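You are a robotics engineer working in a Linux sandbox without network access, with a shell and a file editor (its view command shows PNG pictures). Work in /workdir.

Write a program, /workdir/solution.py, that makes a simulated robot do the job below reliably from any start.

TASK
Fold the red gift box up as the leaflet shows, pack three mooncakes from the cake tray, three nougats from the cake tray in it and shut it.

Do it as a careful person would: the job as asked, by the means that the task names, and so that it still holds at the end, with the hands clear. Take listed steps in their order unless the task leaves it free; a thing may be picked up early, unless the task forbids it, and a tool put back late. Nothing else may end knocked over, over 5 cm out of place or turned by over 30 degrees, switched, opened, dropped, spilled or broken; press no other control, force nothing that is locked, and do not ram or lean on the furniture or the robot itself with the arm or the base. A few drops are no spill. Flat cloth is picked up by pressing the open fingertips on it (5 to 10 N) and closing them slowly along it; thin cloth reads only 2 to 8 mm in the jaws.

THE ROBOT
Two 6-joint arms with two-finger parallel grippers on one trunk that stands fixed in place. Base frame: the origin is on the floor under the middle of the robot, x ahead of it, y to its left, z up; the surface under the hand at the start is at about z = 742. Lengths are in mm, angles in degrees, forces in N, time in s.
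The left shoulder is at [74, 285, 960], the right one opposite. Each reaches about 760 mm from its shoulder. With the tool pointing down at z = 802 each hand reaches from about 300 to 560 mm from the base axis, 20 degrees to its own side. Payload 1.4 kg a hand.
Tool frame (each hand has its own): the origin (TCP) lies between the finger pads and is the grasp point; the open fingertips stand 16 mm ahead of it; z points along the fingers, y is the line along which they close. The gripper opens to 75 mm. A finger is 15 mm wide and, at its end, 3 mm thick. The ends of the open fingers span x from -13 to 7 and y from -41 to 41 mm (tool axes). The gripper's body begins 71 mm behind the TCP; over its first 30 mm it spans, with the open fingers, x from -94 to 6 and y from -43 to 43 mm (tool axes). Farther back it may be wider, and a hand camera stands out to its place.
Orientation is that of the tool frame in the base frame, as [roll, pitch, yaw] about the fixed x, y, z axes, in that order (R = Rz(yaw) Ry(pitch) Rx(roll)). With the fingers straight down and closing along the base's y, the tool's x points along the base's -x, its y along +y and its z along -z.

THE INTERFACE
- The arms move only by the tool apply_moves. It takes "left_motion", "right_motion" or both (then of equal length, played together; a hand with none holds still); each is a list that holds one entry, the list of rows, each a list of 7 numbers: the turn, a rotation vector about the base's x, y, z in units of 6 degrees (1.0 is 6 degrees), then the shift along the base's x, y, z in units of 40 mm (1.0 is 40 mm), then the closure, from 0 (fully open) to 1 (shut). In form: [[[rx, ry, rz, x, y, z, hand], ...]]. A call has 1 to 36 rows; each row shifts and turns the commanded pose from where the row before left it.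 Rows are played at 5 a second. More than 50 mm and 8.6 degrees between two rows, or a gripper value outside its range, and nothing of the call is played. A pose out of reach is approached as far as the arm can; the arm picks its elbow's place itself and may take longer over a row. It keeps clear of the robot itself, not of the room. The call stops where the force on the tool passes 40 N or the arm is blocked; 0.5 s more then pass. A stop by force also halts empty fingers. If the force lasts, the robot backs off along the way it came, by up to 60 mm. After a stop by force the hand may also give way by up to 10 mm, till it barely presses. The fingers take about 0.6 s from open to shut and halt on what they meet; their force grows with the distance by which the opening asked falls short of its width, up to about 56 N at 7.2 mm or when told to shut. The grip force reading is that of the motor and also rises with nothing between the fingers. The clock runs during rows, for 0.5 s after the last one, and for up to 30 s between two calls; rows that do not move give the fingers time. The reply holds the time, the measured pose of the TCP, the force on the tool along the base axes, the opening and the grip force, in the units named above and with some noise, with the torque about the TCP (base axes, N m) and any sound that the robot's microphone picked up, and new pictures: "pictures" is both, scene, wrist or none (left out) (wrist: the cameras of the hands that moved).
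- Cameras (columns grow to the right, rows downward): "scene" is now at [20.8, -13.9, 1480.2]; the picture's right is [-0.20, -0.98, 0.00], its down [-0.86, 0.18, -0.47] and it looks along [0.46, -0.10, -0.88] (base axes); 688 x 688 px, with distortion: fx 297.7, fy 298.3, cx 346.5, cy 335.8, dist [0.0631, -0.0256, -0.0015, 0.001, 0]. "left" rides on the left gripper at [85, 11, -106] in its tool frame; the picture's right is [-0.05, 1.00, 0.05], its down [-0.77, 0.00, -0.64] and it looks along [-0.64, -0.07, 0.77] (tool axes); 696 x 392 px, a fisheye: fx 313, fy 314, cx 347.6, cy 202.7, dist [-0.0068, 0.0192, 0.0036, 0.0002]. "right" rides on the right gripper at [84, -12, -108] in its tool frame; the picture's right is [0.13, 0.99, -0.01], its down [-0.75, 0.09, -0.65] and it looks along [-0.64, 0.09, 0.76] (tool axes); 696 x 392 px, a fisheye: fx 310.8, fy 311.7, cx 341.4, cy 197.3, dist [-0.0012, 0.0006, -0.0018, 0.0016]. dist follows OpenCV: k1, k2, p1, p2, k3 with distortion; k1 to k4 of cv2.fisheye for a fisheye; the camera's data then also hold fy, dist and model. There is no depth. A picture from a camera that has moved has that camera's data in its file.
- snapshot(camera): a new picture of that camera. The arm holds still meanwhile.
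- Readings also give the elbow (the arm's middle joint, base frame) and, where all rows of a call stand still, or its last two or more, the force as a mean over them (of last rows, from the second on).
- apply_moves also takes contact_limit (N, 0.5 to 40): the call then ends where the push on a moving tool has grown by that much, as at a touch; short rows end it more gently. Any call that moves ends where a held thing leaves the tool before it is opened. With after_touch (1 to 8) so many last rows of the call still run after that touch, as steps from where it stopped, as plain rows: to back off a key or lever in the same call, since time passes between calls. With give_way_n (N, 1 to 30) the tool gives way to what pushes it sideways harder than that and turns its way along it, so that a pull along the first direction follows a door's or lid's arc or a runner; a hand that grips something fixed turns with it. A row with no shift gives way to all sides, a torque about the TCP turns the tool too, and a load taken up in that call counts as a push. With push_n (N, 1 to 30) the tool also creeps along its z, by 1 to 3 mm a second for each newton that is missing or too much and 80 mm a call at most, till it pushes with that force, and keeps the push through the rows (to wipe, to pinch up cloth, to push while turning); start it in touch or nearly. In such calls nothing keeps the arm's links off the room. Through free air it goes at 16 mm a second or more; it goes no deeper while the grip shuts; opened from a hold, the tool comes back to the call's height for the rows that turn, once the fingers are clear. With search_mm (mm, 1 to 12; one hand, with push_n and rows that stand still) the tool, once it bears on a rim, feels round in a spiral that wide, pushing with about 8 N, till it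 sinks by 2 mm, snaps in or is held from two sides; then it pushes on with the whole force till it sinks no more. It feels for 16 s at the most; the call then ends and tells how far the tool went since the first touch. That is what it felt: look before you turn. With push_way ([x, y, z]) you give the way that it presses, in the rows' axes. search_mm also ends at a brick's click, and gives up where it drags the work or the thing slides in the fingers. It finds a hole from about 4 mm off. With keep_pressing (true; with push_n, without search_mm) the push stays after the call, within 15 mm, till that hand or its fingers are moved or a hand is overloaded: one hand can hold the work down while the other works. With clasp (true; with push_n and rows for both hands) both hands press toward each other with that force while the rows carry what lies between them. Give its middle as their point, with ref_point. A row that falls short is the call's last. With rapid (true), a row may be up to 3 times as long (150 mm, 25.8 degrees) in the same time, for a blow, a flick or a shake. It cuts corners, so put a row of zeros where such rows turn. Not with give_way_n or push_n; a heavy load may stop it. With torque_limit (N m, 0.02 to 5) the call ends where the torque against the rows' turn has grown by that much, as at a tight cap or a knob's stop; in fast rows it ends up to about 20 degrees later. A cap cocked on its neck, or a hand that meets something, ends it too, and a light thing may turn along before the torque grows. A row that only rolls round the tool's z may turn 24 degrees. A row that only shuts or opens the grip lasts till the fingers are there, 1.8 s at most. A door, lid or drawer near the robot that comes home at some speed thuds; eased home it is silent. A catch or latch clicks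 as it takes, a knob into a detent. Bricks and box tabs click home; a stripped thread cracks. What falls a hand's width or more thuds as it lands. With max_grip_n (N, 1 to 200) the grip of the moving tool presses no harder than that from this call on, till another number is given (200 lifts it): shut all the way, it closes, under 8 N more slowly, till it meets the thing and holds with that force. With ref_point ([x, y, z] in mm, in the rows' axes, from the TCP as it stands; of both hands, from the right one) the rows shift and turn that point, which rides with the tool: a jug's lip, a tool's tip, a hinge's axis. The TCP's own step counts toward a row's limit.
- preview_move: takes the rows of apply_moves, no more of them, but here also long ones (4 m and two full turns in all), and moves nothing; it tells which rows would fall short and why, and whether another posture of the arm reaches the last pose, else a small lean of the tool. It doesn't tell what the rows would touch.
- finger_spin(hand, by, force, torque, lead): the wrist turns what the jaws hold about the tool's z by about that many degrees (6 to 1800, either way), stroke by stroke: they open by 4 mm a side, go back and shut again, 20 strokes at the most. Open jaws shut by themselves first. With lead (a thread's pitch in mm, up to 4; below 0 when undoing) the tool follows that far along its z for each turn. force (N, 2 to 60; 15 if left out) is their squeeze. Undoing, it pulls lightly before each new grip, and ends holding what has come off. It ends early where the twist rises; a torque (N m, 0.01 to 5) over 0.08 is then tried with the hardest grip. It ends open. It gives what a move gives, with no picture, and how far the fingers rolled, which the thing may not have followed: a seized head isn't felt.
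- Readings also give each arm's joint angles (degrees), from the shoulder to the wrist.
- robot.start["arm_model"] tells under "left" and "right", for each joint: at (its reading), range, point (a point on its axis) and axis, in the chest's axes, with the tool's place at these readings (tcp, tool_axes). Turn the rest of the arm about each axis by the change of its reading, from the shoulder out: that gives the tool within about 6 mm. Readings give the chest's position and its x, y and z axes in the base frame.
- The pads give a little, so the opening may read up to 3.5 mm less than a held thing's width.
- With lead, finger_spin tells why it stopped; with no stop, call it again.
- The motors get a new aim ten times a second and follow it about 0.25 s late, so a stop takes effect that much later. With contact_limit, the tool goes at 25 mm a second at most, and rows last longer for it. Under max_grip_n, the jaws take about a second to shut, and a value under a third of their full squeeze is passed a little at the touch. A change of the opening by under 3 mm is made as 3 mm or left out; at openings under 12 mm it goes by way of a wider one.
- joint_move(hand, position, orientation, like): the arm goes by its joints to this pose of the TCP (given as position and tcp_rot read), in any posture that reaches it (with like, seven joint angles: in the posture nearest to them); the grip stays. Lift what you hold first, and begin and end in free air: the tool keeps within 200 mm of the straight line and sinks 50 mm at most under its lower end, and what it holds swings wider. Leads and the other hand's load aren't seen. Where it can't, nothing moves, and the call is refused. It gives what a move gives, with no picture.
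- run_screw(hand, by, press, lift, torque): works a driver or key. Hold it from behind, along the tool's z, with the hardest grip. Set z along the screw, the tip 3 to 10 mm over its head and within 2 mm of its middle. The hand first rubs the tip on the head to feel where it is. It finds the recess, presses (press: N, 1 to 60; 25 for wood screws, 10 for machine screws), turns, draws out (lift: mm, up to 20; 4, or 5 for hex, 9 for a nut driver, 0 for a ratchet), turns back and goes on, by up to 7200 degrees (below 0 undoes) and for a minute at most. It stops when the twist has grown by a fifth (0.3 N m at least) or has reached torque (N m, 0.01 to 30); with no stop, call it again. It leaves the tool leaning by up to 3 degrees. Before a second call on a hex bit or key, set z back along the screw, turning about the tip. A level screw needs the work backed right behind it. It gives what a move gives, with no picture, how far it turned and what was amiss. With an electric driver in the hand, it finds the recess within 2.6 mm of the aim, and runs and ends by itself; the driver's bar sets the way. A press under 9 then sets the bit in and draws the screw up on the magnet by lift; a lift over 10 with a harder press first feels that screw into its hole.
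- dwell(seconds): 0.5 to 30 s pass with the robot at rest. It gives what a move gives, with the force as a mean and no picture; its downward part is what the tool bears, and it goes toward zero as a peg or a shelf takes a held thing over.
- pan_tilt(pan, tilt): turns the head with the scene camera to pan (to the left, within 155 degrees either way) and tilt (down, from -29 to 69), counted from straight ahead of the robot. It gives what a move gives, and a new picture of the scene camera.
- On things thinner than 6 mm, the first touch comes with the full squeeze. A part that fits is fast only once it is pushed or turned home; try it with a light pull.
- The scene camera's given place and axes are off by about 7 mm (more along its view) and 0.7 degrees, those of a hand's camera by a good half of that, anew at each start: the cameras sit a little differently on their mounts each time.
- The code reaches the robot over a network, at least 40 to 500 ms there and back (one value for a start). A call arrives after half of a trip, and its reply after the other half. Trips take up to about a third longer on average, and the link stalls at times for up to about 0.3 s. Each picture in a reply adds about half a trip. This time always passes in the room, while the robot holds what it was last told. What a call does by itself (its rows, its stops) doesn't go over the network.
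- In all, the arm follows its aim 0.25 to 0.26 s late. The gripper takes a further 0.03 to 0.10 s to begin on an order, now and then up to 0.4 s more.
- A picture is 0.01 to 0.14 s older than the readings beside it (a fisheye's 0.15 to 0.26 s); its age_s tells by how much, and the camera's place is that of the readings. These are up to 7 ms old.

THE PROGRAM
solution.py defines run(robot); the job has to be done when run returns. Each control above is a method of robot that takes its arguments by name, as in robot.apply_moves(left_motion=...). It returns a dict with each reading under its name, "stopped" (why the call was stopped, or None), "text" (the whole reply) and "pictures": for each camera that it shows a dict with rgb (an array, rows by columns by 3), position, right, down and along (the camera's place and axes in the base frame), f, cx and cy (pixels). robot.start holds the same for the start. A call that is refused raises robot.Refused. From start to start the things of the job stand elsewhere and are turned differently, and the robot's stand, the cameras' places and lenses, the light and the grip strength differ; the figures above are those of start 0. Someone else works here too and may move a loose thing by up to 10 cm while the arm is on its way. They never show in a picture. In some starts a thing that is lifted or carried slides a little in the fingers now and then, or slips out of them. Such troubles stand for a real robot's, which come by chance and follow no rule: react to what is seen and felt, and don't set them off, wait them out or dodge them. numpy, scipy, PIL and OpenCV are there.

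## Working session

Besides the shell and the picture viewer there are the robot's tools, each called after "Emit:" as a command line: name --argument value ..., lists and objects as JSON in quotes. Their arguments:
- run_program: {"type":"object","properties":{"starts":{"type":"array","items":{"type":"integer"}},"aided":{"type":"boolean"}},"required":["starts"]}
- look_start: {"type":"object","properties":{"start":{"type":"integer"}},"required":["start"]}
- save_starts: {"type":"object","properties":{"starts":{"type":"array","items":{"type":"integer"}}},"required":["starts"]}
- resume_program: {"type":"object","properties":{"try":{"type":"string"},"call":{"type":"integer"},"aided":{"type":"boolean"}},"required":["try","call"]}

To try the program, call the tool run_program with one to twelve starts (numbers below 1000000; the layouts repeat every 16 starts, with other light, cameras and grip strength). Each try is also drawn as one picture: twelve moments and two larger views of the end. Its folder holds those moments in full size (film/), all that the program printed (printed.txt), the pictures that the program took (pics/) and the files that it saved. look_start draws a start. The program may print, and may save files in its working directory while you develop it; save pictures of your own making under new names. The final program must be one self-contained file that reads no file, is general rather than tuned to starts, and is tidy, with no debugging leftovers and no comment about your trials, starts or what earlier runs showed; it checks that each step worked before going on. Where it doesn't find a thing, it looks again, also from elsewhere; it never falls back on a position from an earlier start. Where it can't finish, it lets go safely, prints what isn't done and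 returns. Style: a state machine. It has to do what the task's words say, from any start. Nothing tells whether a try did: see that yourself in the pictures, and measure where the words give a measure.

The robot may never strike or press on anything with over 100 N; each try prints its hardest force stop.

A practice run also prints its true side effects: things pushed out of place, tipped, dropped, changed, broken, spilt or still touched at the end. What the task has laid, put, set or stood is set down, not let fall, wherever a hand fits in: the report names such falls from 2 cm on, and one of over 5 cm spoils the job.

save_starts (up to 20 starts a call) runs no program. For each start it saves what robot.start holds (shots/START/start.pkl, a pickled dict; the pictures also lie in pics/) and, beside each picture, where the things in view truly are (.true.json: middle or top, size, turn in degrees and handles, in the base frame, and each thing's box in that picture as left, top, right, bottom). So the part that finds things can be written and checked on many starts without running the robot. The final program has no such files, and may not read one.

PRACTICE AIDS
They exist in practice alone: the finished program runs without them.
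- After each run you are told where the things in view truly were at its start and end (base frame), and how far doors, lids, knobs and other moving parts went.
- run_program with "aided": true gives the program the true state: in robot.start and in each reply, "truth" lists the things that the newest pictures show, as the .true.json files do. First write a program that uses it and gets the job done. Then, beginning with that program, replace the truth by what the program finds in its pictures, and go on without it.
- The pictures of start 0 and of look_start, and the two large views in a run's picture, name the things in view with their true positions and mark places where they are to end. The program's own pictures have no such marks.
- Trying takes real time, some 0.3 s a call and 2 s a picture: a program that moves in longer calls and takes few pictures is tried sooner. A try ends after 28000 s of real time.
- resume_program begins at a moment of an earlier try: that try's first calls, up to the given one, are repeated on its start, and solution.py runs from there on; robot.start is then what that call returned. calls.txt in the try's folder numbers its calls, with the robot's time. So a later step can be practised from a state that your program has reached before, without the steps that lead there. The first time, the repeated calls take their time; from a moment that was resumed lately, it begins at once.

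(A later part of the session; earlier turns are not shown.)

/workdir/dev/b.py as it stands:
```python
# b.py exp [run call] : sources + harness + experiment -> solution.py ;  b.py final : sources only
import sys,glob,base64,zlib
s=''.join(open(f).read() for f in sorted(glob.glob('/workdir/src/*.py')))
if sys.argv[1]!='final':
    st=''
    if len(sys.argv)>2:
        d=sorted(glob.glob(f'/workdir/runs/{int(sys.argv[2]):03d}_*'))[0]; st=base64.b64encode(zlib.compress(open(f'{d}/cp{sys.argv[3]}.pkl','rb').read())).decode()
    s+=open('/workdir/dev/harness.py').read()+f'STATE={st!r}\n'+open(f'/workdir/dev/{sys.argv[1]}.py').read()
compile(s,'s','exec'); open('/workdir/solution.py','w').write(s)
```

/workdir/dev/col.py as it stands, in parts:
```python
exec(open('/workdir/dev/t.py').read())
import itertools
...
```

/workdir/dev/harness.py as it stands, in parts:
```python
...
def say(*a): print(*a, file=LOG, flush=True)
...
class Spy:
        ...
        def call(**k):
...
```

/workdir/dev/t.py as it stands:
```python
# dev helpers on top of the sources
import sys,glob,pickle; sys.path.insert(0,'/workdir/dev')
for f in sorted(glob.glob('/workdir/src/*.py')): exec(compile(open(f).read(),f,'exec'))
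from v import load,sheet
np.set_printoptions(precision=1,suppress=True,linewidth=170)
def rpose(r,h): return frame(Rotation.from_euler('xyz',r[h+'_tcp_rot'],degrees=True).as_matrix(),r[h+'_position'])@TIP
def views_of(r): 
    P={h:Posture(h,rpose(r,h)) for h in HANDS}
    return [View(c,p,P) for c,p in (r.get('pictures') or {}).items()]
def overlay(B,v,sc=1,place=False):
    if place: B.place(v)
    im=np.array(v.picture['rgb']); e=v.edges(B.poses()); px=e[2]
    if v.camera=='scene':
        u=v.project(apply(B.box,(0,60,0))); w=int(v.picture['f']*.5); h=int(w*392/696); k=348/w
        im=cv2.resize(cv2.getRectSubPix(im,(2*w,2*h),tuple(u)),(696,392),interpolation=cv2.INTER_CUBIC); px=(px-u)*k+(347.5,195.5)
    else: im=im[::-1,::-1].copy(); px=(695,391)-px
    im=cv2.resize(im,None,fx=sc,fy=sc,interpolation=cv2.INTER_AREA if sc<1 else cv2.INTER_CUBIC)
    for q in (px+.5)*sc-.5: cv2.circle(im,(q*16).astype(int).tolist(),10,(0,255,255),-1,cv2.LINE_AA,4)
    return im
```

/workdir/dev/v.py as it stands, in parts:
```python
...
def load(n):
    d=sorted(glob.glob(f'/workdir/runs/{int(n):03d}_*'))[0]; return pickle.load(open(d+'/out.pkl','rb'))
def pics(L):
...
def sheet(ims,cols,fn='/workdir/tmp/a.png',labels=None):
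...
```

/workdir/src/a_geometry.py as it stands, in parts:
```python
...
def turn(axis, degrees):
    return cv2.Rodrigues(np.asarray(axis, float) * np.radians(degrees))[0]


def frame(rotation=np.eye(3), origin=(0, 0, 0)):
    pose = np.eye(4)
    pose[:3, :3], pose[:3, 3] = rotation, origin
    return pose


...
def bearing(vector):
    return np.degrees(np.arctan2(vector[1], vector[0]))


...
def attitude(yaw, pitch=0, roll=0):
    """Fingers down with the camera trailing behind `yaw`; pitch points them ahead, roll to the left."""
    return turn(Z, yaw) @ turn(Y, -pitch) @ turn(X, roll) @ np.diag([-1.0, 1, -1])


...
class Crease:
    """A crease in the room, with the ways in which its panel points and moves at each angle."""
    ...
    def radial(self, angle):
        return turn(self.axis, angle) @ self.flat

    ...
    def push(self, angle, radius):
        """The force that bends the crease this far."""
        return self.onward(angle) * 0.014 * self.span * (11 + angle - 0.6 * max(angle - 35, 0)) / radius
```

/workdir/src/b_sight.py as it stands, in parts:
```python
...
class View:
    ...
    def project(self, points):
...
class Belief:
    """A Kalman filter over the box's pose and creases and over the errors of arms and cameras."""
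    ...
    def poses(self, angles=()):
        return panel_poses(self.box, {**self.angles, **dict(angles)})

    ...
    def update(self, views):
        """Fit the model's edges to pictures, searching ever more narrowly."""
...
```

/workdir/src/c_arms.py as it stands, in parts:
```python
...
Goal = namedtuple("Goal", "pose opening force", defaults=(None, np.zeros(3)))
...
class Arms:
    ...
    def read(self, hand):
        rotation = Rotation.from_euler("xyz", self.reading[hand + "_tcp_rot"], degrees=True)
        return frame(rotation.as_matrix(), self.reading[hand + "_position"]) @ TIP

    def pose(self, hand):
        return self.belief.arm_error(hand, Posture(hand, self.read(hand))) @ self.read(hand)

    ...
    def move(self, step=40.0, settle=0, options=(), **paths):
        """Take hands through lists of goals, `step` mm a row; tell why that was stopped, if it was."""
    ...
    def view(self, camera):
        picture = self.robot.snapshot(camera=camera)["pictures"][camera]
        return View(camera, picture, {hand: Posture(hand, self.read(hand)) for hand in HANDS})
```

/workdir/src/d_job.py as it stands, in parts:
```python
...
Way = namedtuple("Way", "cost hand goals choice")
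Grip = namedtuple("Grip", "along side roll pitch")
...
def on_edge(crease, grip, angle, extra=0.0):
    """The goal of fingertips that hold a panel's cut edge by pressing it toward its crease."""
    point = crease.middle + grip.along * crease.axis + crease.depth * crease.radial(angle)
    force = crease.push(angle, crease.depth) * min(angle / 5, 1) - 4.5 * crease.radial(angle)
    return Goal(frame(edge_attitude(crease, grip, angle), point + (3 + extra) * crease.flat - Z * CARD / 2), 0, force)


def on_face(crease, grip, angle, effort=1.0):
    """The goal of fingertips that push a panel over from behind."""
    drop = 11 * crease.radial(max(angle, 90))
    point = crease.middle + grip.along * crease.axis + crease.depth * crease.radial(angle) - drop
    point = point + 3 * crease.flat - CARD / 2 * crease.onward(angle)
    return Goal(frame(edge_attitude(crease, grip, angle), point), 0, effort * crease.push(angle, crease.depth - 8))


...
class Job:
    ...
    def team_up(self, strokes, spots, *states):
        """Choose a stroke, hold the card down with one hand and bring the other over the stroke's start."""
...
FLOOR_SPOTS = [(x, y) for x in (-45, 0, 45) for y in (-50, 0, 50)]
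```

```bash
cd /workdir && cut -c1-260 runs/023_start0/log.txt | head -130
```

```text
   plan right [0, 1, 0, 12] 11 hold ((45, 50), 90, 0, 0) 2
#28 l[44.6 50.2 16.4] F(-5 1 2) w0 r[-176.2 2.5 16.0] F(1 3 1) w0
#29 l[44.5 51.8 -1.0] F(-1 1 19) w0
#30 l[44.5 51.7 -1.0] F(-0 1 18) w0 r[-171.3 -7.5 -1.6] F(-3 -1 11) w0
#31 l[38.8 51.6 -2.3] F(6 -0 18) w0 r[-153.2 -2.8 -0.2] F(-4 2 2) w0
#32 l[38.8 51.4 -2.2] F(4 -1 18) w0 r[-106.7 0.1 47.3] F(-0 1 0) w0
#33 l[43.9 51.3 -0.9] F(-2 2 18) w0 r[-168.0 -0.7 13.9] F(0 0 1) w0
#35 l[38.7 51.0 -2.2] F(2 3 20) w0 r[-64.7 -0.2 32.2] F(-2 -4 -0) w0
#38 l[43.8 51.0 -0.9] F(-2 2 20) w0 r[-137.7 0.6 29.8] F(-2 -8 1) w0
#39 l[43.0 49.1 12.4] F(1 -0 -2) w0
#40 l[-159.8 285.0 166.6] F(-0 -0 -1) w75 r[-82.1 -338.3 170.0] F(1 0 -1) w75
   fit s0.83 l0.99 r0.54 [393.1 125.9 742.9  -6.9] ls=79(0)
== left side @43 t=103
   plan left [0, -1, 0, -10] 4 hold ((-45, 0), 45, 12, 0) 3
#44 l[146.6 19.7 83.8] F(2 0 1) w0 r[-48.4 -24.2 83.6] F(-5 -8 -1) w0 !left hand out of reach, approached as far as the arm can: row 19 (row 19: the arm would meet the other arm; short by 12.0 mm and 4.0 degrees) !right hand out of reach, approached as far as 
  j.fold_flat_panel(n,FLOOR_SPOTS,132); SPY.mark(n)
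    ~~~~~~~~~~~~~~~~~^^^^^^^^^^^^^^^^^^^
  File "solution.py", line 817, in fold_flat_panel
    grip = self.team_up(ways, spots, {name: 90}, {name: target}).choice
           ~~~~~~~~~~~~^^^^^^^^^^^^^^^^^^^^^^^^^^^^^^^^^^^^^^^^^
  File "solution.py", line 784, in team_up
    self.arms.travel(self.headroom, **{way.hand: Goal(shifted(way.goals[0].pose, 15 * Z), way.goals[0].opening)
    ~~~~~~~~~~~~~~~~^^^^^^^^^^^^^^^^^^^^^^^^^^^^^^^^^^^^^^^^^^^^^^^^^^^^^^^^^^^^^^^^^^^^^^^^^^^^^^^^^^^^^^^^^^^
                                       for way in (stroke, self.hold)})
                                       ^^^^^^^^^^^^^^^^^^^^^^^^^^^^^^^^
  File "solution.py", line 603, in travel
    self.move(settle=1, **paths)
    ~~~~~~~~~^^^^^^^^^^^^^^^^^^^
  File "solution.py", line 580, in move
    raise Trouble(stopped)
<run_path>.Trouble: out of reach

== end @44 t=109
```

```bash
cd /workdir && cat > dev/e4.py <<'E'
def main(j):
    A=j.arms
    c=Crease(j.belief.poses(),'left side')
    g0=Grip(0,1,0,0)
    j.team_up([Way(0,'right',[on_edge(c,g0,0,15),on_face(c,g0,90)],g0)],FLOOR_SPOTS)
    def E(roll,pitch,a,F,dz=0,ex=0):
        p=c.middle+c.depth*c.radial(a)+(3+ex)*c.flat+(dz-1.5)*Z
        return Goal(frame(turn(c.axis,roll)@attitude(bearing(c.axis),pitch),p),0,c.push(a,53)*min(a/5,1)-F*c.radial(a))
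    for roll,pitch,F,dz,st in ((0,0,7,0,6),(0,0,10,0,6),(0,0,7,-2,6),(0,0,7,0,30),(-10,0,7,0,6),(-20,0,7,0,6),(8,0,10,0,6),(0,12,10,0,6),(0,0,4.5,0,6)):
        say('TRY',roll,pitch,F,dz,st)
        A.move(20,right=[E(roll,pitch,0,0,15,10),E(roll,pitch,0,0,4,10)])
        A.move(5,1,right=[E(roll,pitch,0,0,dz,10),E(roll,pitch,0,F,dz)])
        A.view('right')
        A.move(st,right=[E(roll,pitch,a,F) for a in ((5,12,18,25) if st<10 else (25,))])
        A.view('right')
        A.move(20,right=[E(roll,pitch,25,0,0,12),E(roll,pitch,25,0,10,12),E(0,0,0,0,30,-12),E(0,0,0,0,2,-12),E(0,0,0,0,2,-12),E(0,0,0,0,15,-12)])
E
python dev/b.py e4 22 27
```

```text
(no output)
```

Emit:
resume_program --try "022_start0" --call 27 --aided true

```text
start 0: the program ran to its end; ended at 60 s after 0 calls; force stops 0; side effects: none; picture: runs/024_start0/film.png
truly, at the start (base frame, mm): red gift box middle [425.0, 126.0, 744.0], turned -20.0 degrees; mooncake middle [471.0, -344.0, 756.0], turned 10.0 degrees; red gift box inside top [425.0, 128.0, 745.0], turned -20.0 degrees; mooncake middle [358.0, -272.0, 756.0], turned 133.0 degrees; mooncake middle [450.0, -170.0, 756.0], turned 145.0 degrees; nougat middle [388.0, -363.0, 756.0], turned 123.0 degrees; nougat middle [361.0, -186.0, 756.0], turned -17.0 degrees; nougat middle [459.0, -262.0, 756.0], turned 31.0 degrees; red gift box left front ear middle [265.0, 66.0, 744.0], turned to -0.0 degrees (shut 90.0, open 0.0); cake tray middle [414.0, -260.0, 749.0], turned -167.0 degrees; red gift box wall top middle [375.0, -8.0, 744.0], turned to -0.0 degrees (shut 90.0, open 0.0); red gift box inner wall middle [364.0, -35.0, 744.0], turned to -0.0 degrees (shut 90.0, open 0.0); red gift box front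 wall middle [385.0, 20.0, 744.0], turned to -0.0 degrees (shut 90.0, open 0.0); red gift box left side middle [305.0, 171.0, 744.0], turned to 0.0 degrees (shut 90.0, open 0.0); red gift box right front ear middle [505.0, -24.0, 744.0], turned to 0.0 degrees (shut 90.0, open 0.0); red gift box left back ear middle [344.0, 276.0, 744.0], turned to 0.0 degrees (shut 90.0, open 0.0)
truly, at the end (base frame, mm): red gift box middle [394.0, 136.0, 744.0], turned -6.0 degrees; mooncake middle [471.0, -344.0, 756.0], turned 10.0 degrees; red gift box inside top [395.0, 138.0, 745.0], turned -6.0 degrees; mooncake middle [358.0, -272.0, 756.0], turned 133.0 degrees; mooncake middle [450.0, -170.0, 756.0], turned 145.0 degrees; nougat middle [388.0, -363.0, 756.0], turned 123.0 degrees; nougat middle [361.0, -186.0, 756.0], turned -17.0 degrees; nougat middle [459.0, -262.0, 756.0], turned 31.0 degrees; red gift box left lid wing middle [302.0, 372.0, 744.0], turned to 0.0 degrees (shut 90.0, open 0.0); cake tray middle [414.0, -260.0, 749.0], turned -167.0 degrees; red gift box lid flap middle [430.0, 459.0, 744.0], turned to 0.0 degrees (shut 90.0, open 0.0); red gift box lid middle [419.0, 356.0, 744.0], turned to 0.0 degrees (shut 90.0, open 0.0); red gift box left back ear middle [279.0, 262.0, 744.0], turned to 0.0 degrees (shut 90.0, open 0.0); red gift box inner wall middle [375.0, -35.0, 744.0], turned to 0.0 degrees (shut 90.0, open 0.0); red gift box wall top middle [379.0, -6.0, 744.0], turned to 0.0 degrees (shut 90.0, open 0.0); red gift box left front ear middle [255.0, 38.0, 744.0], turned to 0.0 degrees (shut 90.0, open 0.0)
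truly, parts that move: red gift box left front ear turns from 90 (shut) to 0 (open) degrees: -0 at the start, -0 to -0 on the way, 0 at the end; red gift box wall top turns from 90 (shut) to 0 (open) degrees: -0 at the start, -0 to -0 on the way, 0 at the end; red gift box inner wall turns from 90 (shut) to 0 (open) degrees: -0 at the start, -0 to -0 on the way, 0 at the end; red gift box front wall turns from 90 (shut) to 0 (open) degrees: -0 at the start, -0 to -0 on the way, -0 at the end; red gift box left side turns from 90 (shut) to 0 (open) degrees: 0 at the start, 0 to 0 on the way, 0 at the end; red gift box right front ear turns from 90 (shut) to 0 (open) degrees: 0 at the start, 0 to 0 on the way, 0 at the end; red gift box left back ear turns from 90 (shut) to 0 (open) degrees: 0 at the start, 0 to 0 on the way, 0 at the end; red gift box left lid wing turns from 90 (shut) to 0 (open) degrees: 0 at the start, 0 to 0 on the way, 0 at the end
```

```bash
cd /workdir && cat > dev/l.sh <<'E'
#!/bin/bash
cut -c1-${2:-230} $(ls -d /workdir/runs/$(printf %03d $1)_* | head -1)/log.txt
E
chmod +x dev/l.sh; dev/l.sh 24 | tr '\n' ' ' | sed 's/TRY/\nTRY/g; s/ w0//g'
cat > dev/p.py <<'E'
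# p.py run call[-call][:cams] ... [-s scale] [-o overlay] [-z zoom on tips]
exec(open('/workdir/dev/t.py').read())
def load2(n):
    L=pickle.load(open(sorted(glob.glob(f'/workdir/runs/{int(n):03d}_*'))[0]+'/out2.pkl','rb'))
    for e in L:
        for p in e['r']['pictures'].values(): p['rgb']=cv2.imdecode(p['rgb'],1)
    return L
def belief(b):
    B=Belief(); B.__dict__.update(pickle.loads(b)); return B
if __name__=='__main__' and len(sys.argv)>2:
    a=sys.argv[1:]; sc=.7; ov='-o' in a; zo='-z' in a; a=[x for x in a if x not in('-o','-z')]
    if '-s' in a: k=a.index('-s'); sc=float(a[k+1]); a=a[:k]
    L=load2(a[0]); ims=[];lab=[]
    for s in a[1:]:
        i,_,c=s.partition(':'); lo,_,hi=i.partition('-'); lo=int(lo); hi=int(hi or lo)
        for k,e in enumerate(L):
            if lo<=e['n']<=hi:
                F=[x['fits'][-1][1] for x in L[k:]+L[k::-1] if 'fits' in x]
                for v in views_of(e['r']):
                    if c and v.camera[0] not in c: continue
                    if ov: im=overlay(belief(F[0]),v,sc,True)
                    else:
                        im=v.picture['rgb']
                        if v.camera=='scene':
                            t=e['T'].get('red gift box'); u=v.project(np.array(t['centre'] if t else [400,100,742])+[20,60,20]); w=int(v.picture['f']*.5); im=cv2.resize(cv2.getRectSubPix(im,(2*w,2*int(w*392/696)),tuple(u)),(696,392),interpolation=cv2.INTER_CUBIC)
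                        elif zo: im=cv2.resize(cv2.getRectSubPix(im,(174,98),tuple(v.project(v.postures[v.camera].pose[:3,3])))[::-1,::-1],(696,392),interpolation=cv2.INTER_CUBIC)
                        else: im=im[::-1,::-1]
                        im=cv2.resize(im,None,fx=sc,fy=sc,interpolation=cv2.INTER_AREA if sc<1 else cv2.INTER_CUBIC)
                    ims.append(im); lab.append('%d %s'%(e['n'],v.camera[0]))
    sheet(ims,min(len(ims),max(1,int(2.1/sc))),labels=lab)
E
```

```text
Traceback (most recent call last):   File "solution.py", line 904, in run     try: main(j)          ~~~~^^^   File "solution.py", line 916, in main     j.team_up([Way(0,'right',[on_edge(c,g0,0,15),on_face(c,g0,90)],g0)],FLOOR_SPOTS)     ~~~~~~~~~^^^^^^^^^^^^^^^^^^^^^^^^^^^^^^^^^^^^^^^^^^^^^^^^^^^^^^^^^^^^^^^^^^^^^^^   File "solution.py", line 781, in team_up     stroke, self.hold = pair_up(strokes, self.belief.box, spots, obstacles)                         ~~~~~~~^^^^^^^^^^^^^^^^^^^^^^^^^^^^^^^^^^^^^^^^^^^^   File "solution.py", line 664, in pair_up     raise Trouble("the hands have no room to work together") <run_path>.Trouble: the hands have no room to work together  == end @27 t=60 
```

```bash
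cd /workdir && ls -la . src dev && cat src/a_geometry.py
```

```text
.:
total 116
drwxr-xr-x  9 agent agent  4096 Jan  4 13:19 .
drwxr-xr-x 22 root  root   4096 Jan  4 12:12 ..
drwxr-xr-x  2 agent agent  4096 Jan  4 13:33 dev
drwxr-xr-x  2 agent agent  4096 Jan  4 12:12 pics
drwxr-xr-x 25 agent agent  4096 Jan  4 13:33 runs
drwxr-xr-x 18 agent agent  4096 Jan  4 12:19 shots
-rw-r--r--  1 agent agent 76963 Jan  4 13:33 solution.py
drwxr-xr-x  2 agent agent  4096 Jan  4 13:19 src
drwxr-xr-x  3 agent agent  4096 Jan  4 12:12 start0
drwxr-xr-x  2 agent agent  4096 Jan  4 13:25 tmp

dev:
total 76
drwxr-xr-x 2 agent agent 4096 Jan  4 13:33 .
drwxr-xr-x 9 agent agent 4096 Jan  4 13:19 ..
-rw-r--r-- 1 agent agent  600 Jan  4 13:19 b.py
-rw-r--r-- 1 agent agent 1936 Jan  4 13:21 col.py
-rw-r--r-- 1 agent agent 1159 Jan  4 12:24 e1.py
-rw-r--r-- 1 agent agent  505 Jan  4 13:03 e2.py
-rw-r--r-- 1 agent agent  378 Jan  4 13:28 e3.py
-rw-r--r-- 1 agent agent 1017 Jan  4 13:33 e4.py
-rw-r--r-- 1 agent agent 1753 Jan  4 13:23 fake.py
-rw-r--r-- 1 agent agent 3060 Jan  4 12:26 fit0.py
-rw-r--r-- 1 agent agent 3541 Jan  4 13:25 harness.py
-rwxr-xr-x 1 agent agent   91 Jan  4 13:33 l.sh
-rw-r--r-- 1 agent agent 4941 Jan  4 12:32 lib0.py
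-rw-r--r-- 1 agent agent  651 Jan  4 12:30 mk.py
-rw-r--r-- 1 agent agent 1916 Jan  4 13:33 p.py
-rw-r--r-- 1 agent agent 1039 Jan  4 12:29 s.py
-rw-r--r-- 1 agent agent 1165 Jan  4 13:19 t.py
-rw-r--r-- 1 agent agent 1556 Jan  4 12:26 v.py

src:
total 60
drwxr-xr-x 2 agent agent  4096 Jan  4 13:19 .
drwxr-xr-x 9 agent agent  4096 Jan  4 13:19 ..
-rw-r--r-- 1 agent agent 10780 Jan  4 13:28 a_geometry.py
-rw-r--r-- 1 agent agent 13023 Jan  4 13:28 b_sight.py
-rw-r--r-- 1 agent agent  5336 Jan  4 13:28 c_arms.py
-rw-r--r-- 1 agent agent 12697 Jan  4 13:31 d_job.py
"""Fold a flat gift box as its leaflet shows, pack the cakes in it and shut it.

Lengths are in mm, angles in degrees and forces in N. Poses are 4 x 4 matrices;
the pose of a hand is that of the point midway between its fingertips.
"""
from collections import namedtuple

import cv2
import numpy as np
from scipy.optimize import least_squares
from scipy.spatial.transform import Rotation

# ---------------------------------------------------------------- geometry

X, Y, Z = np.eye(3)


def turn(axis, degrees):
    return cv2.Rodrigues(np.asarray(axis, float) * np.radians(degrees))[0]


def frame(rotation=np.eye(3), origin=(0, 0, 0)):
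    pose = np.eye(4)
    pose[:3, :3], pose[:3, 3] = rotation, origin
    return pose


def about(point, axis, degrees):
    rotation = turn(axis, degrees)
    return frame(rotation, point - rotation @ point)


def shifted(pose, shift):
    return frame(pose[:3, :3], pose[:3, 3] + shift)


def apply(pose, points):
    return np.asarray(points, float) @ pose[:3, :3].T + pose[:3, 3]


def between(start, end):
    """The turn (a rotation vector) and the shift from one pose to another."""
    rotation = Rotation.from_matrix(end[:3, :3] @ start[:3, :3].T)
    return rotation.as_rotvec(degrees=True), end[:3, 3] - start[:3, 3]


def length(vectors):
    return np.linalg.norm(vectors, axis=-1)


def unit(vectors):
    return vectors / np.maximum(length(vectors), 1e-9)[..., None]


def heading(degrees):
    return turn(Z, degrees) @ X


def bearing(vector):
    return np.degrees(np.arctan2(vector[1], vector[0]))


def wrapped(degrees, period=360):
    return (degrees + period / 2) % period - period / 2


# ---------------------------------------------------------------- the arms

HANDS = {"left": 1, "right": -1}
FOOT = {hand: np.array([60.0, 300 * side, 960]) for hand, side in HANDS.items()}
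TIP = frame(origin=(2, 0, 16))
JOINT_RANGE = np.array([[-148, 173], [-88, 118], [14, 175], [-88, 88], [2, 178], [-118, 118]])
JOINT_STIFFNESS = np.array([330, 330, 330, 12, 12, 12]) * 1000 * np.pi / 180  # N mm per degree


def attitude(yaw, pitch=0, roll=0):
    """Fingers down with the camera trailing behind `yaw`; pitch points them ahead, roll to the left."""
    return turn(Z, yaw) @ turn(Y, -pitch) @ turn(X, roll) @ np.diag([-1.0, 1, -1])


def azimuth(hand, point):
    return bearing(point - FOOT[hand])


class Posture:
    """The joints of an arm that put its fingertips at a pose."""

    def __init__(self, hand, pose):
        side, foot, tool = HANDS[hand], FOOT[hand], pose[:3, :3]
        wrist = apply(pose, (-46, 0, -182.5))
        aim = azimuth(hand, wrist)
        out, across = heading(aim), heading(aim + 90)
        link = unit(tool[:, 2] - across * (tool[:, 2] @ across))
        shoulder, knuckle = foot + 20 * out, wrist - 74 * link
        span = knuckle - shoulder
        stretch = (span @ span - 264 ** 2 - 252.2 ** 2) / (2 * 264 * 252.2)
        bend = np.arccos(np.clip(stretch, -1, 1))
        lift = np.arctan2(span @ out, span[2]) - np.arctan2(252.2 * np.sin(bend), 264 + 252.2 * np.cos(bend))
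        elbow = shoulder + 264 * (out * np.sin(lift) + Z * np.cos(lift))
        slope = np.arctan2(link @ out, link[2]) % (2 * np.pi)
        swing = np.cross(across, link)
        spin = np.arctan2(np.cross(swing, tool[:, 0]) @ tool[:, 2], swing @ tool[:, 0])
        lift, bend, slope, lean, spin = np.degrees([lift, bend, slope, np.arcsin(tool[:, 2] @ across), spin])
        self.angles = np.array([-side * aim, lift, bend + 13.8, slope - lift - bend - 13.8,
                                90 + side * lean, -side * spin])
        self.margin = -90 * stretch if stretch > 1 else np.min([self.angles - JOINT_RANGE[:, 0],
                                                                JOINT_RANGE[:, 1] - self.angles])
        self.pose = pose
        self.points = np.array([foot, shoulder, elbow, knuckle, wrist, wrist])
        self.axes = np.array([Z, across, across, across, swing, tool[:, 2]])

    def displacement(self, offsets):
        """The motion of the hand when each joint turns by its offset."""
        return np.linalg.multi_dot([about(*joint) for joint in zip(self.points, self.axes, offsets)])

    def torques(self, point, force):
        return (np.cross(point - self.points, force) * self.axes).sum(1)

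    def weight(self):
        """The torque of the arm's own weight on each joint, in N m."""
        hand = self.torques(apply(self.pose, (-35, 0, -110)), -10 * Z)
        wrist = self.torques(self.points[3], -10 * Z) * [1, 1, 1, 0, 0, 0]
        elbow = self.torques(self.points[2], -12 * Z) * [1, 1, 0, 0, 0, 0]
        return (hand + wrist + elbow) / 1000

    def balls(self, opening):
        """Balls (x, y, z, radius) that cover fingers, hand, camera, wrist and forearm, in this order."""
        half = opening / 2
        pair = np.array([(0, half + 2, -8, 8), (-10, half + 2, -28, 14), (-12, half + 6, -55, 18),
                         (-45, half + 6, -65, 18), (-17, max(22, half), -85, 24), (-70, max(22, half), -85, 24)])
        hand = np.r_[np.stack([pair, pair * (1, -1, 1, 1)], 1).reshape(-1, 4),
                     [(-46, 0, -120, 33), (-46, 0, -150, 33), (25, 0, -135, 16), (85, 0, -128, 26)]]
        elbow, knuckle, wrist = self.points[2:5]
        motor = 45 * self.axes[4]
        arm = np.r_[[wrist, wrist + motor, (wrist + knuckle) / 2 + motor], np.linspace(knuckle, elbow + 15 * Z, 7)]
        return np.r_[np.c_[apply(self.pose, hand[:, :3]), hand[:, 3]], np.c_[arm, [38, 45, 38] + [43] * 7]]


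def gap(balls, others):
    return (length(balls[:, None, :3] - others[:, :3]) - balls[:, None, 3] - others[:, 3]).min(initial=99)


def deck_gap(balls):
    """The room between an arm and the deck on which the arms stand."""
    return (np.hypot(np.maximum(balls[:, 0] - 150, 0), np.maximum(balls[:, 2] - 895, 0)) - balls[:, 3]).min()


# ---------------------------------------------------------------- the box

# The flat blank in the box frame: the origin is in the middle of the floor, x points to the
# right side and y to the lid. The first two corners of an outline are the ends of its crease.
CARD = 3.0
Panel = namedtuple("Panel", "parent corners hinge outward")


def make_panels():
    outlines = {
        "floor": (None, [(-101.5, -86.5), (101.5, -86.5), (101.5, 86.7), (-101.5, 86.7)]),
        "front wall": ("floor", [(-103, -86.5), (103, -86.5), (103, -139.6), (-103, -139.6)]),
        "wall top": ("front wall", [(-100, -139.6), (100, -139.6), (100, -146.4), (-100, -146.4)]),
        "inner wall": ("wall top", [(-99, -146.4), (99, -146.4), (96.5, -196), (-96.5, -196)]),
        "back wall": ("floor", [(-103, 86.7), (103, 86.7), (103, 140), (-103, 140)]),
        "lid": ("back wall", [(-97, 140), (97, 140), (97, 303), (-97, 303)]),
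        "lid flap": ("lid", [(-90, 303), (90, 303), (80, 347), (-80, 347)]),
    }
    ear = np.array([(104, 83.3), (152.5, 83.3), (152.5, 122.5), (142.5, 142.5), (104, 142.5)])
    wall = np.array([(101.5, -84), (101.5, 84), (154.5, 84), (154.5, -84)])
    wing = np.array([(97, 295.5), (97, 146.5), (112, 155), (126, 171), (141, 196), (141, 279)])
    for side, sign in (("left", -1), ("right", 1)):
        outlines[side + " side"] = ("floor", wall * (sign, 1))
        outlines[side + " front ear"] = (side + " side", ear * (sign, -1))
        outlines[side + " back ear"] = (side + " side", ear * (sign, 1))
        outlines[side + " lid wing"] = ("lid", wing * (sign, 1))
    panels = {}
    for name, (parent, outline) in outlines.items():
        corners = np.c_[outline, np.zeros(len(outline))]
        hinge = corners[:2].mean(0)
        normal = unit(np.cross(corners[1] - corners[0], Z))
        panels[name] = Panel(parent, corners, hinge, normal * np.sign(normal @ (corners[2] - hinge)))
    return panels


PANELS = make_panels()
FOLDS = list(PANELS)[1:]


def panel_poses(box, angles):
    """For each panel, the pose that takes the flat blank to where that panel is."""
    poses = {"floor": box}
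    for name in FOLDS:
        parent, _, hinge, outward = PANELS[name]
        poses[name] = poses[parent] @ about(hinge, np.cross(outward, Z), angles[name])
    return poses


def carried_by(fold, name):
    return name is not None and (name == fold or carried_by(fold, PANELS[name].parent))


def borders(corners):
    """The start, the end and the outward normal of each border of a convex outline."""
    ends = np.roll(corners, -1, 0)
    normals = unit(np.cross(ends - corners, Z))
    return corners, ends, normals * np.sign(normals[0] @ (corners[0] - corners.mean(0)))


def make_marks():
    """Points along all borders: their panel, place and outward normal, and whether the card is cut there."""
    marks = []
    for index, (name, panel) in enumerate(PANELS.items()):
        creases = [other.hinge for key, other in PANELS.items() if name in (key, other.parent)]
        for start, end, normal in zip(*borders(panel.corners)):
            cut = all(abs((hinge - start) @ normal) > 1 for hinge in creases)
            for share in np.linspace(0, 1, int(length(end - start) / 5) + 2)[1:-1]:
                marks.append((index, start + share * (end - start), normal, cut))
    return [np.array(column) for column in zip(*marks)]


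MARK_PANEL, MARK_PLACE, MARK_NORMAL, MARK_CUT = make_marks()
BORDERS = [borders(panel.corners) for panel in PANELS.values()]
OUTLINE = np.concatenate([panel.corners for panel in PANELS.values()])
CARRIES = np.array([[carried_by(fold, name) for fold in FOLDS] for name in PANELS])


def standing(poses):
    """Small balls along the borders of all panels that stand up from the table."""
    points = np.concatenate([apply(pose, MARK_PLACE[MARK_PANEL == index][::3])
                             for index, pose in enumerate(poses.values())])
    points = points[points[:, 2] > poses["floor"][2, 3] + 10]
    return np.c_[points, np.full(len(points), CARD)]


class Crease:
    """A crease in the room, with the ways in which its panel points and moves at each angle."""

    def __init__(self, poses, name):
        panel = PANELS[name]
        pose = poses[panel.parent]
        self.middle = apply(pose, panel.hinge)
        self.flat, self.normal = pose[:3, :3] @ panel.outward, pose[:3, 2]
        self.axis = np.cross(self.flat, self.normal)
        self.span = length(panel.corners[1] - panel.corners[0])
        self.depth = ((panel.corners - panel.hinge) @ panel.outward).max()

    def radial(self, angle):
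        return turn(self.axis, angle) @ self.flat

    def onward(self, angle):
        return self.radial(angle + 90)

    def push(self, angle, radius):
        """The force that bends the crease this far."""
        return self.onward(angle) * 0.014 * self.span * (11 + angle - 0.6 * max(angle - 35, 0)) / radius
```

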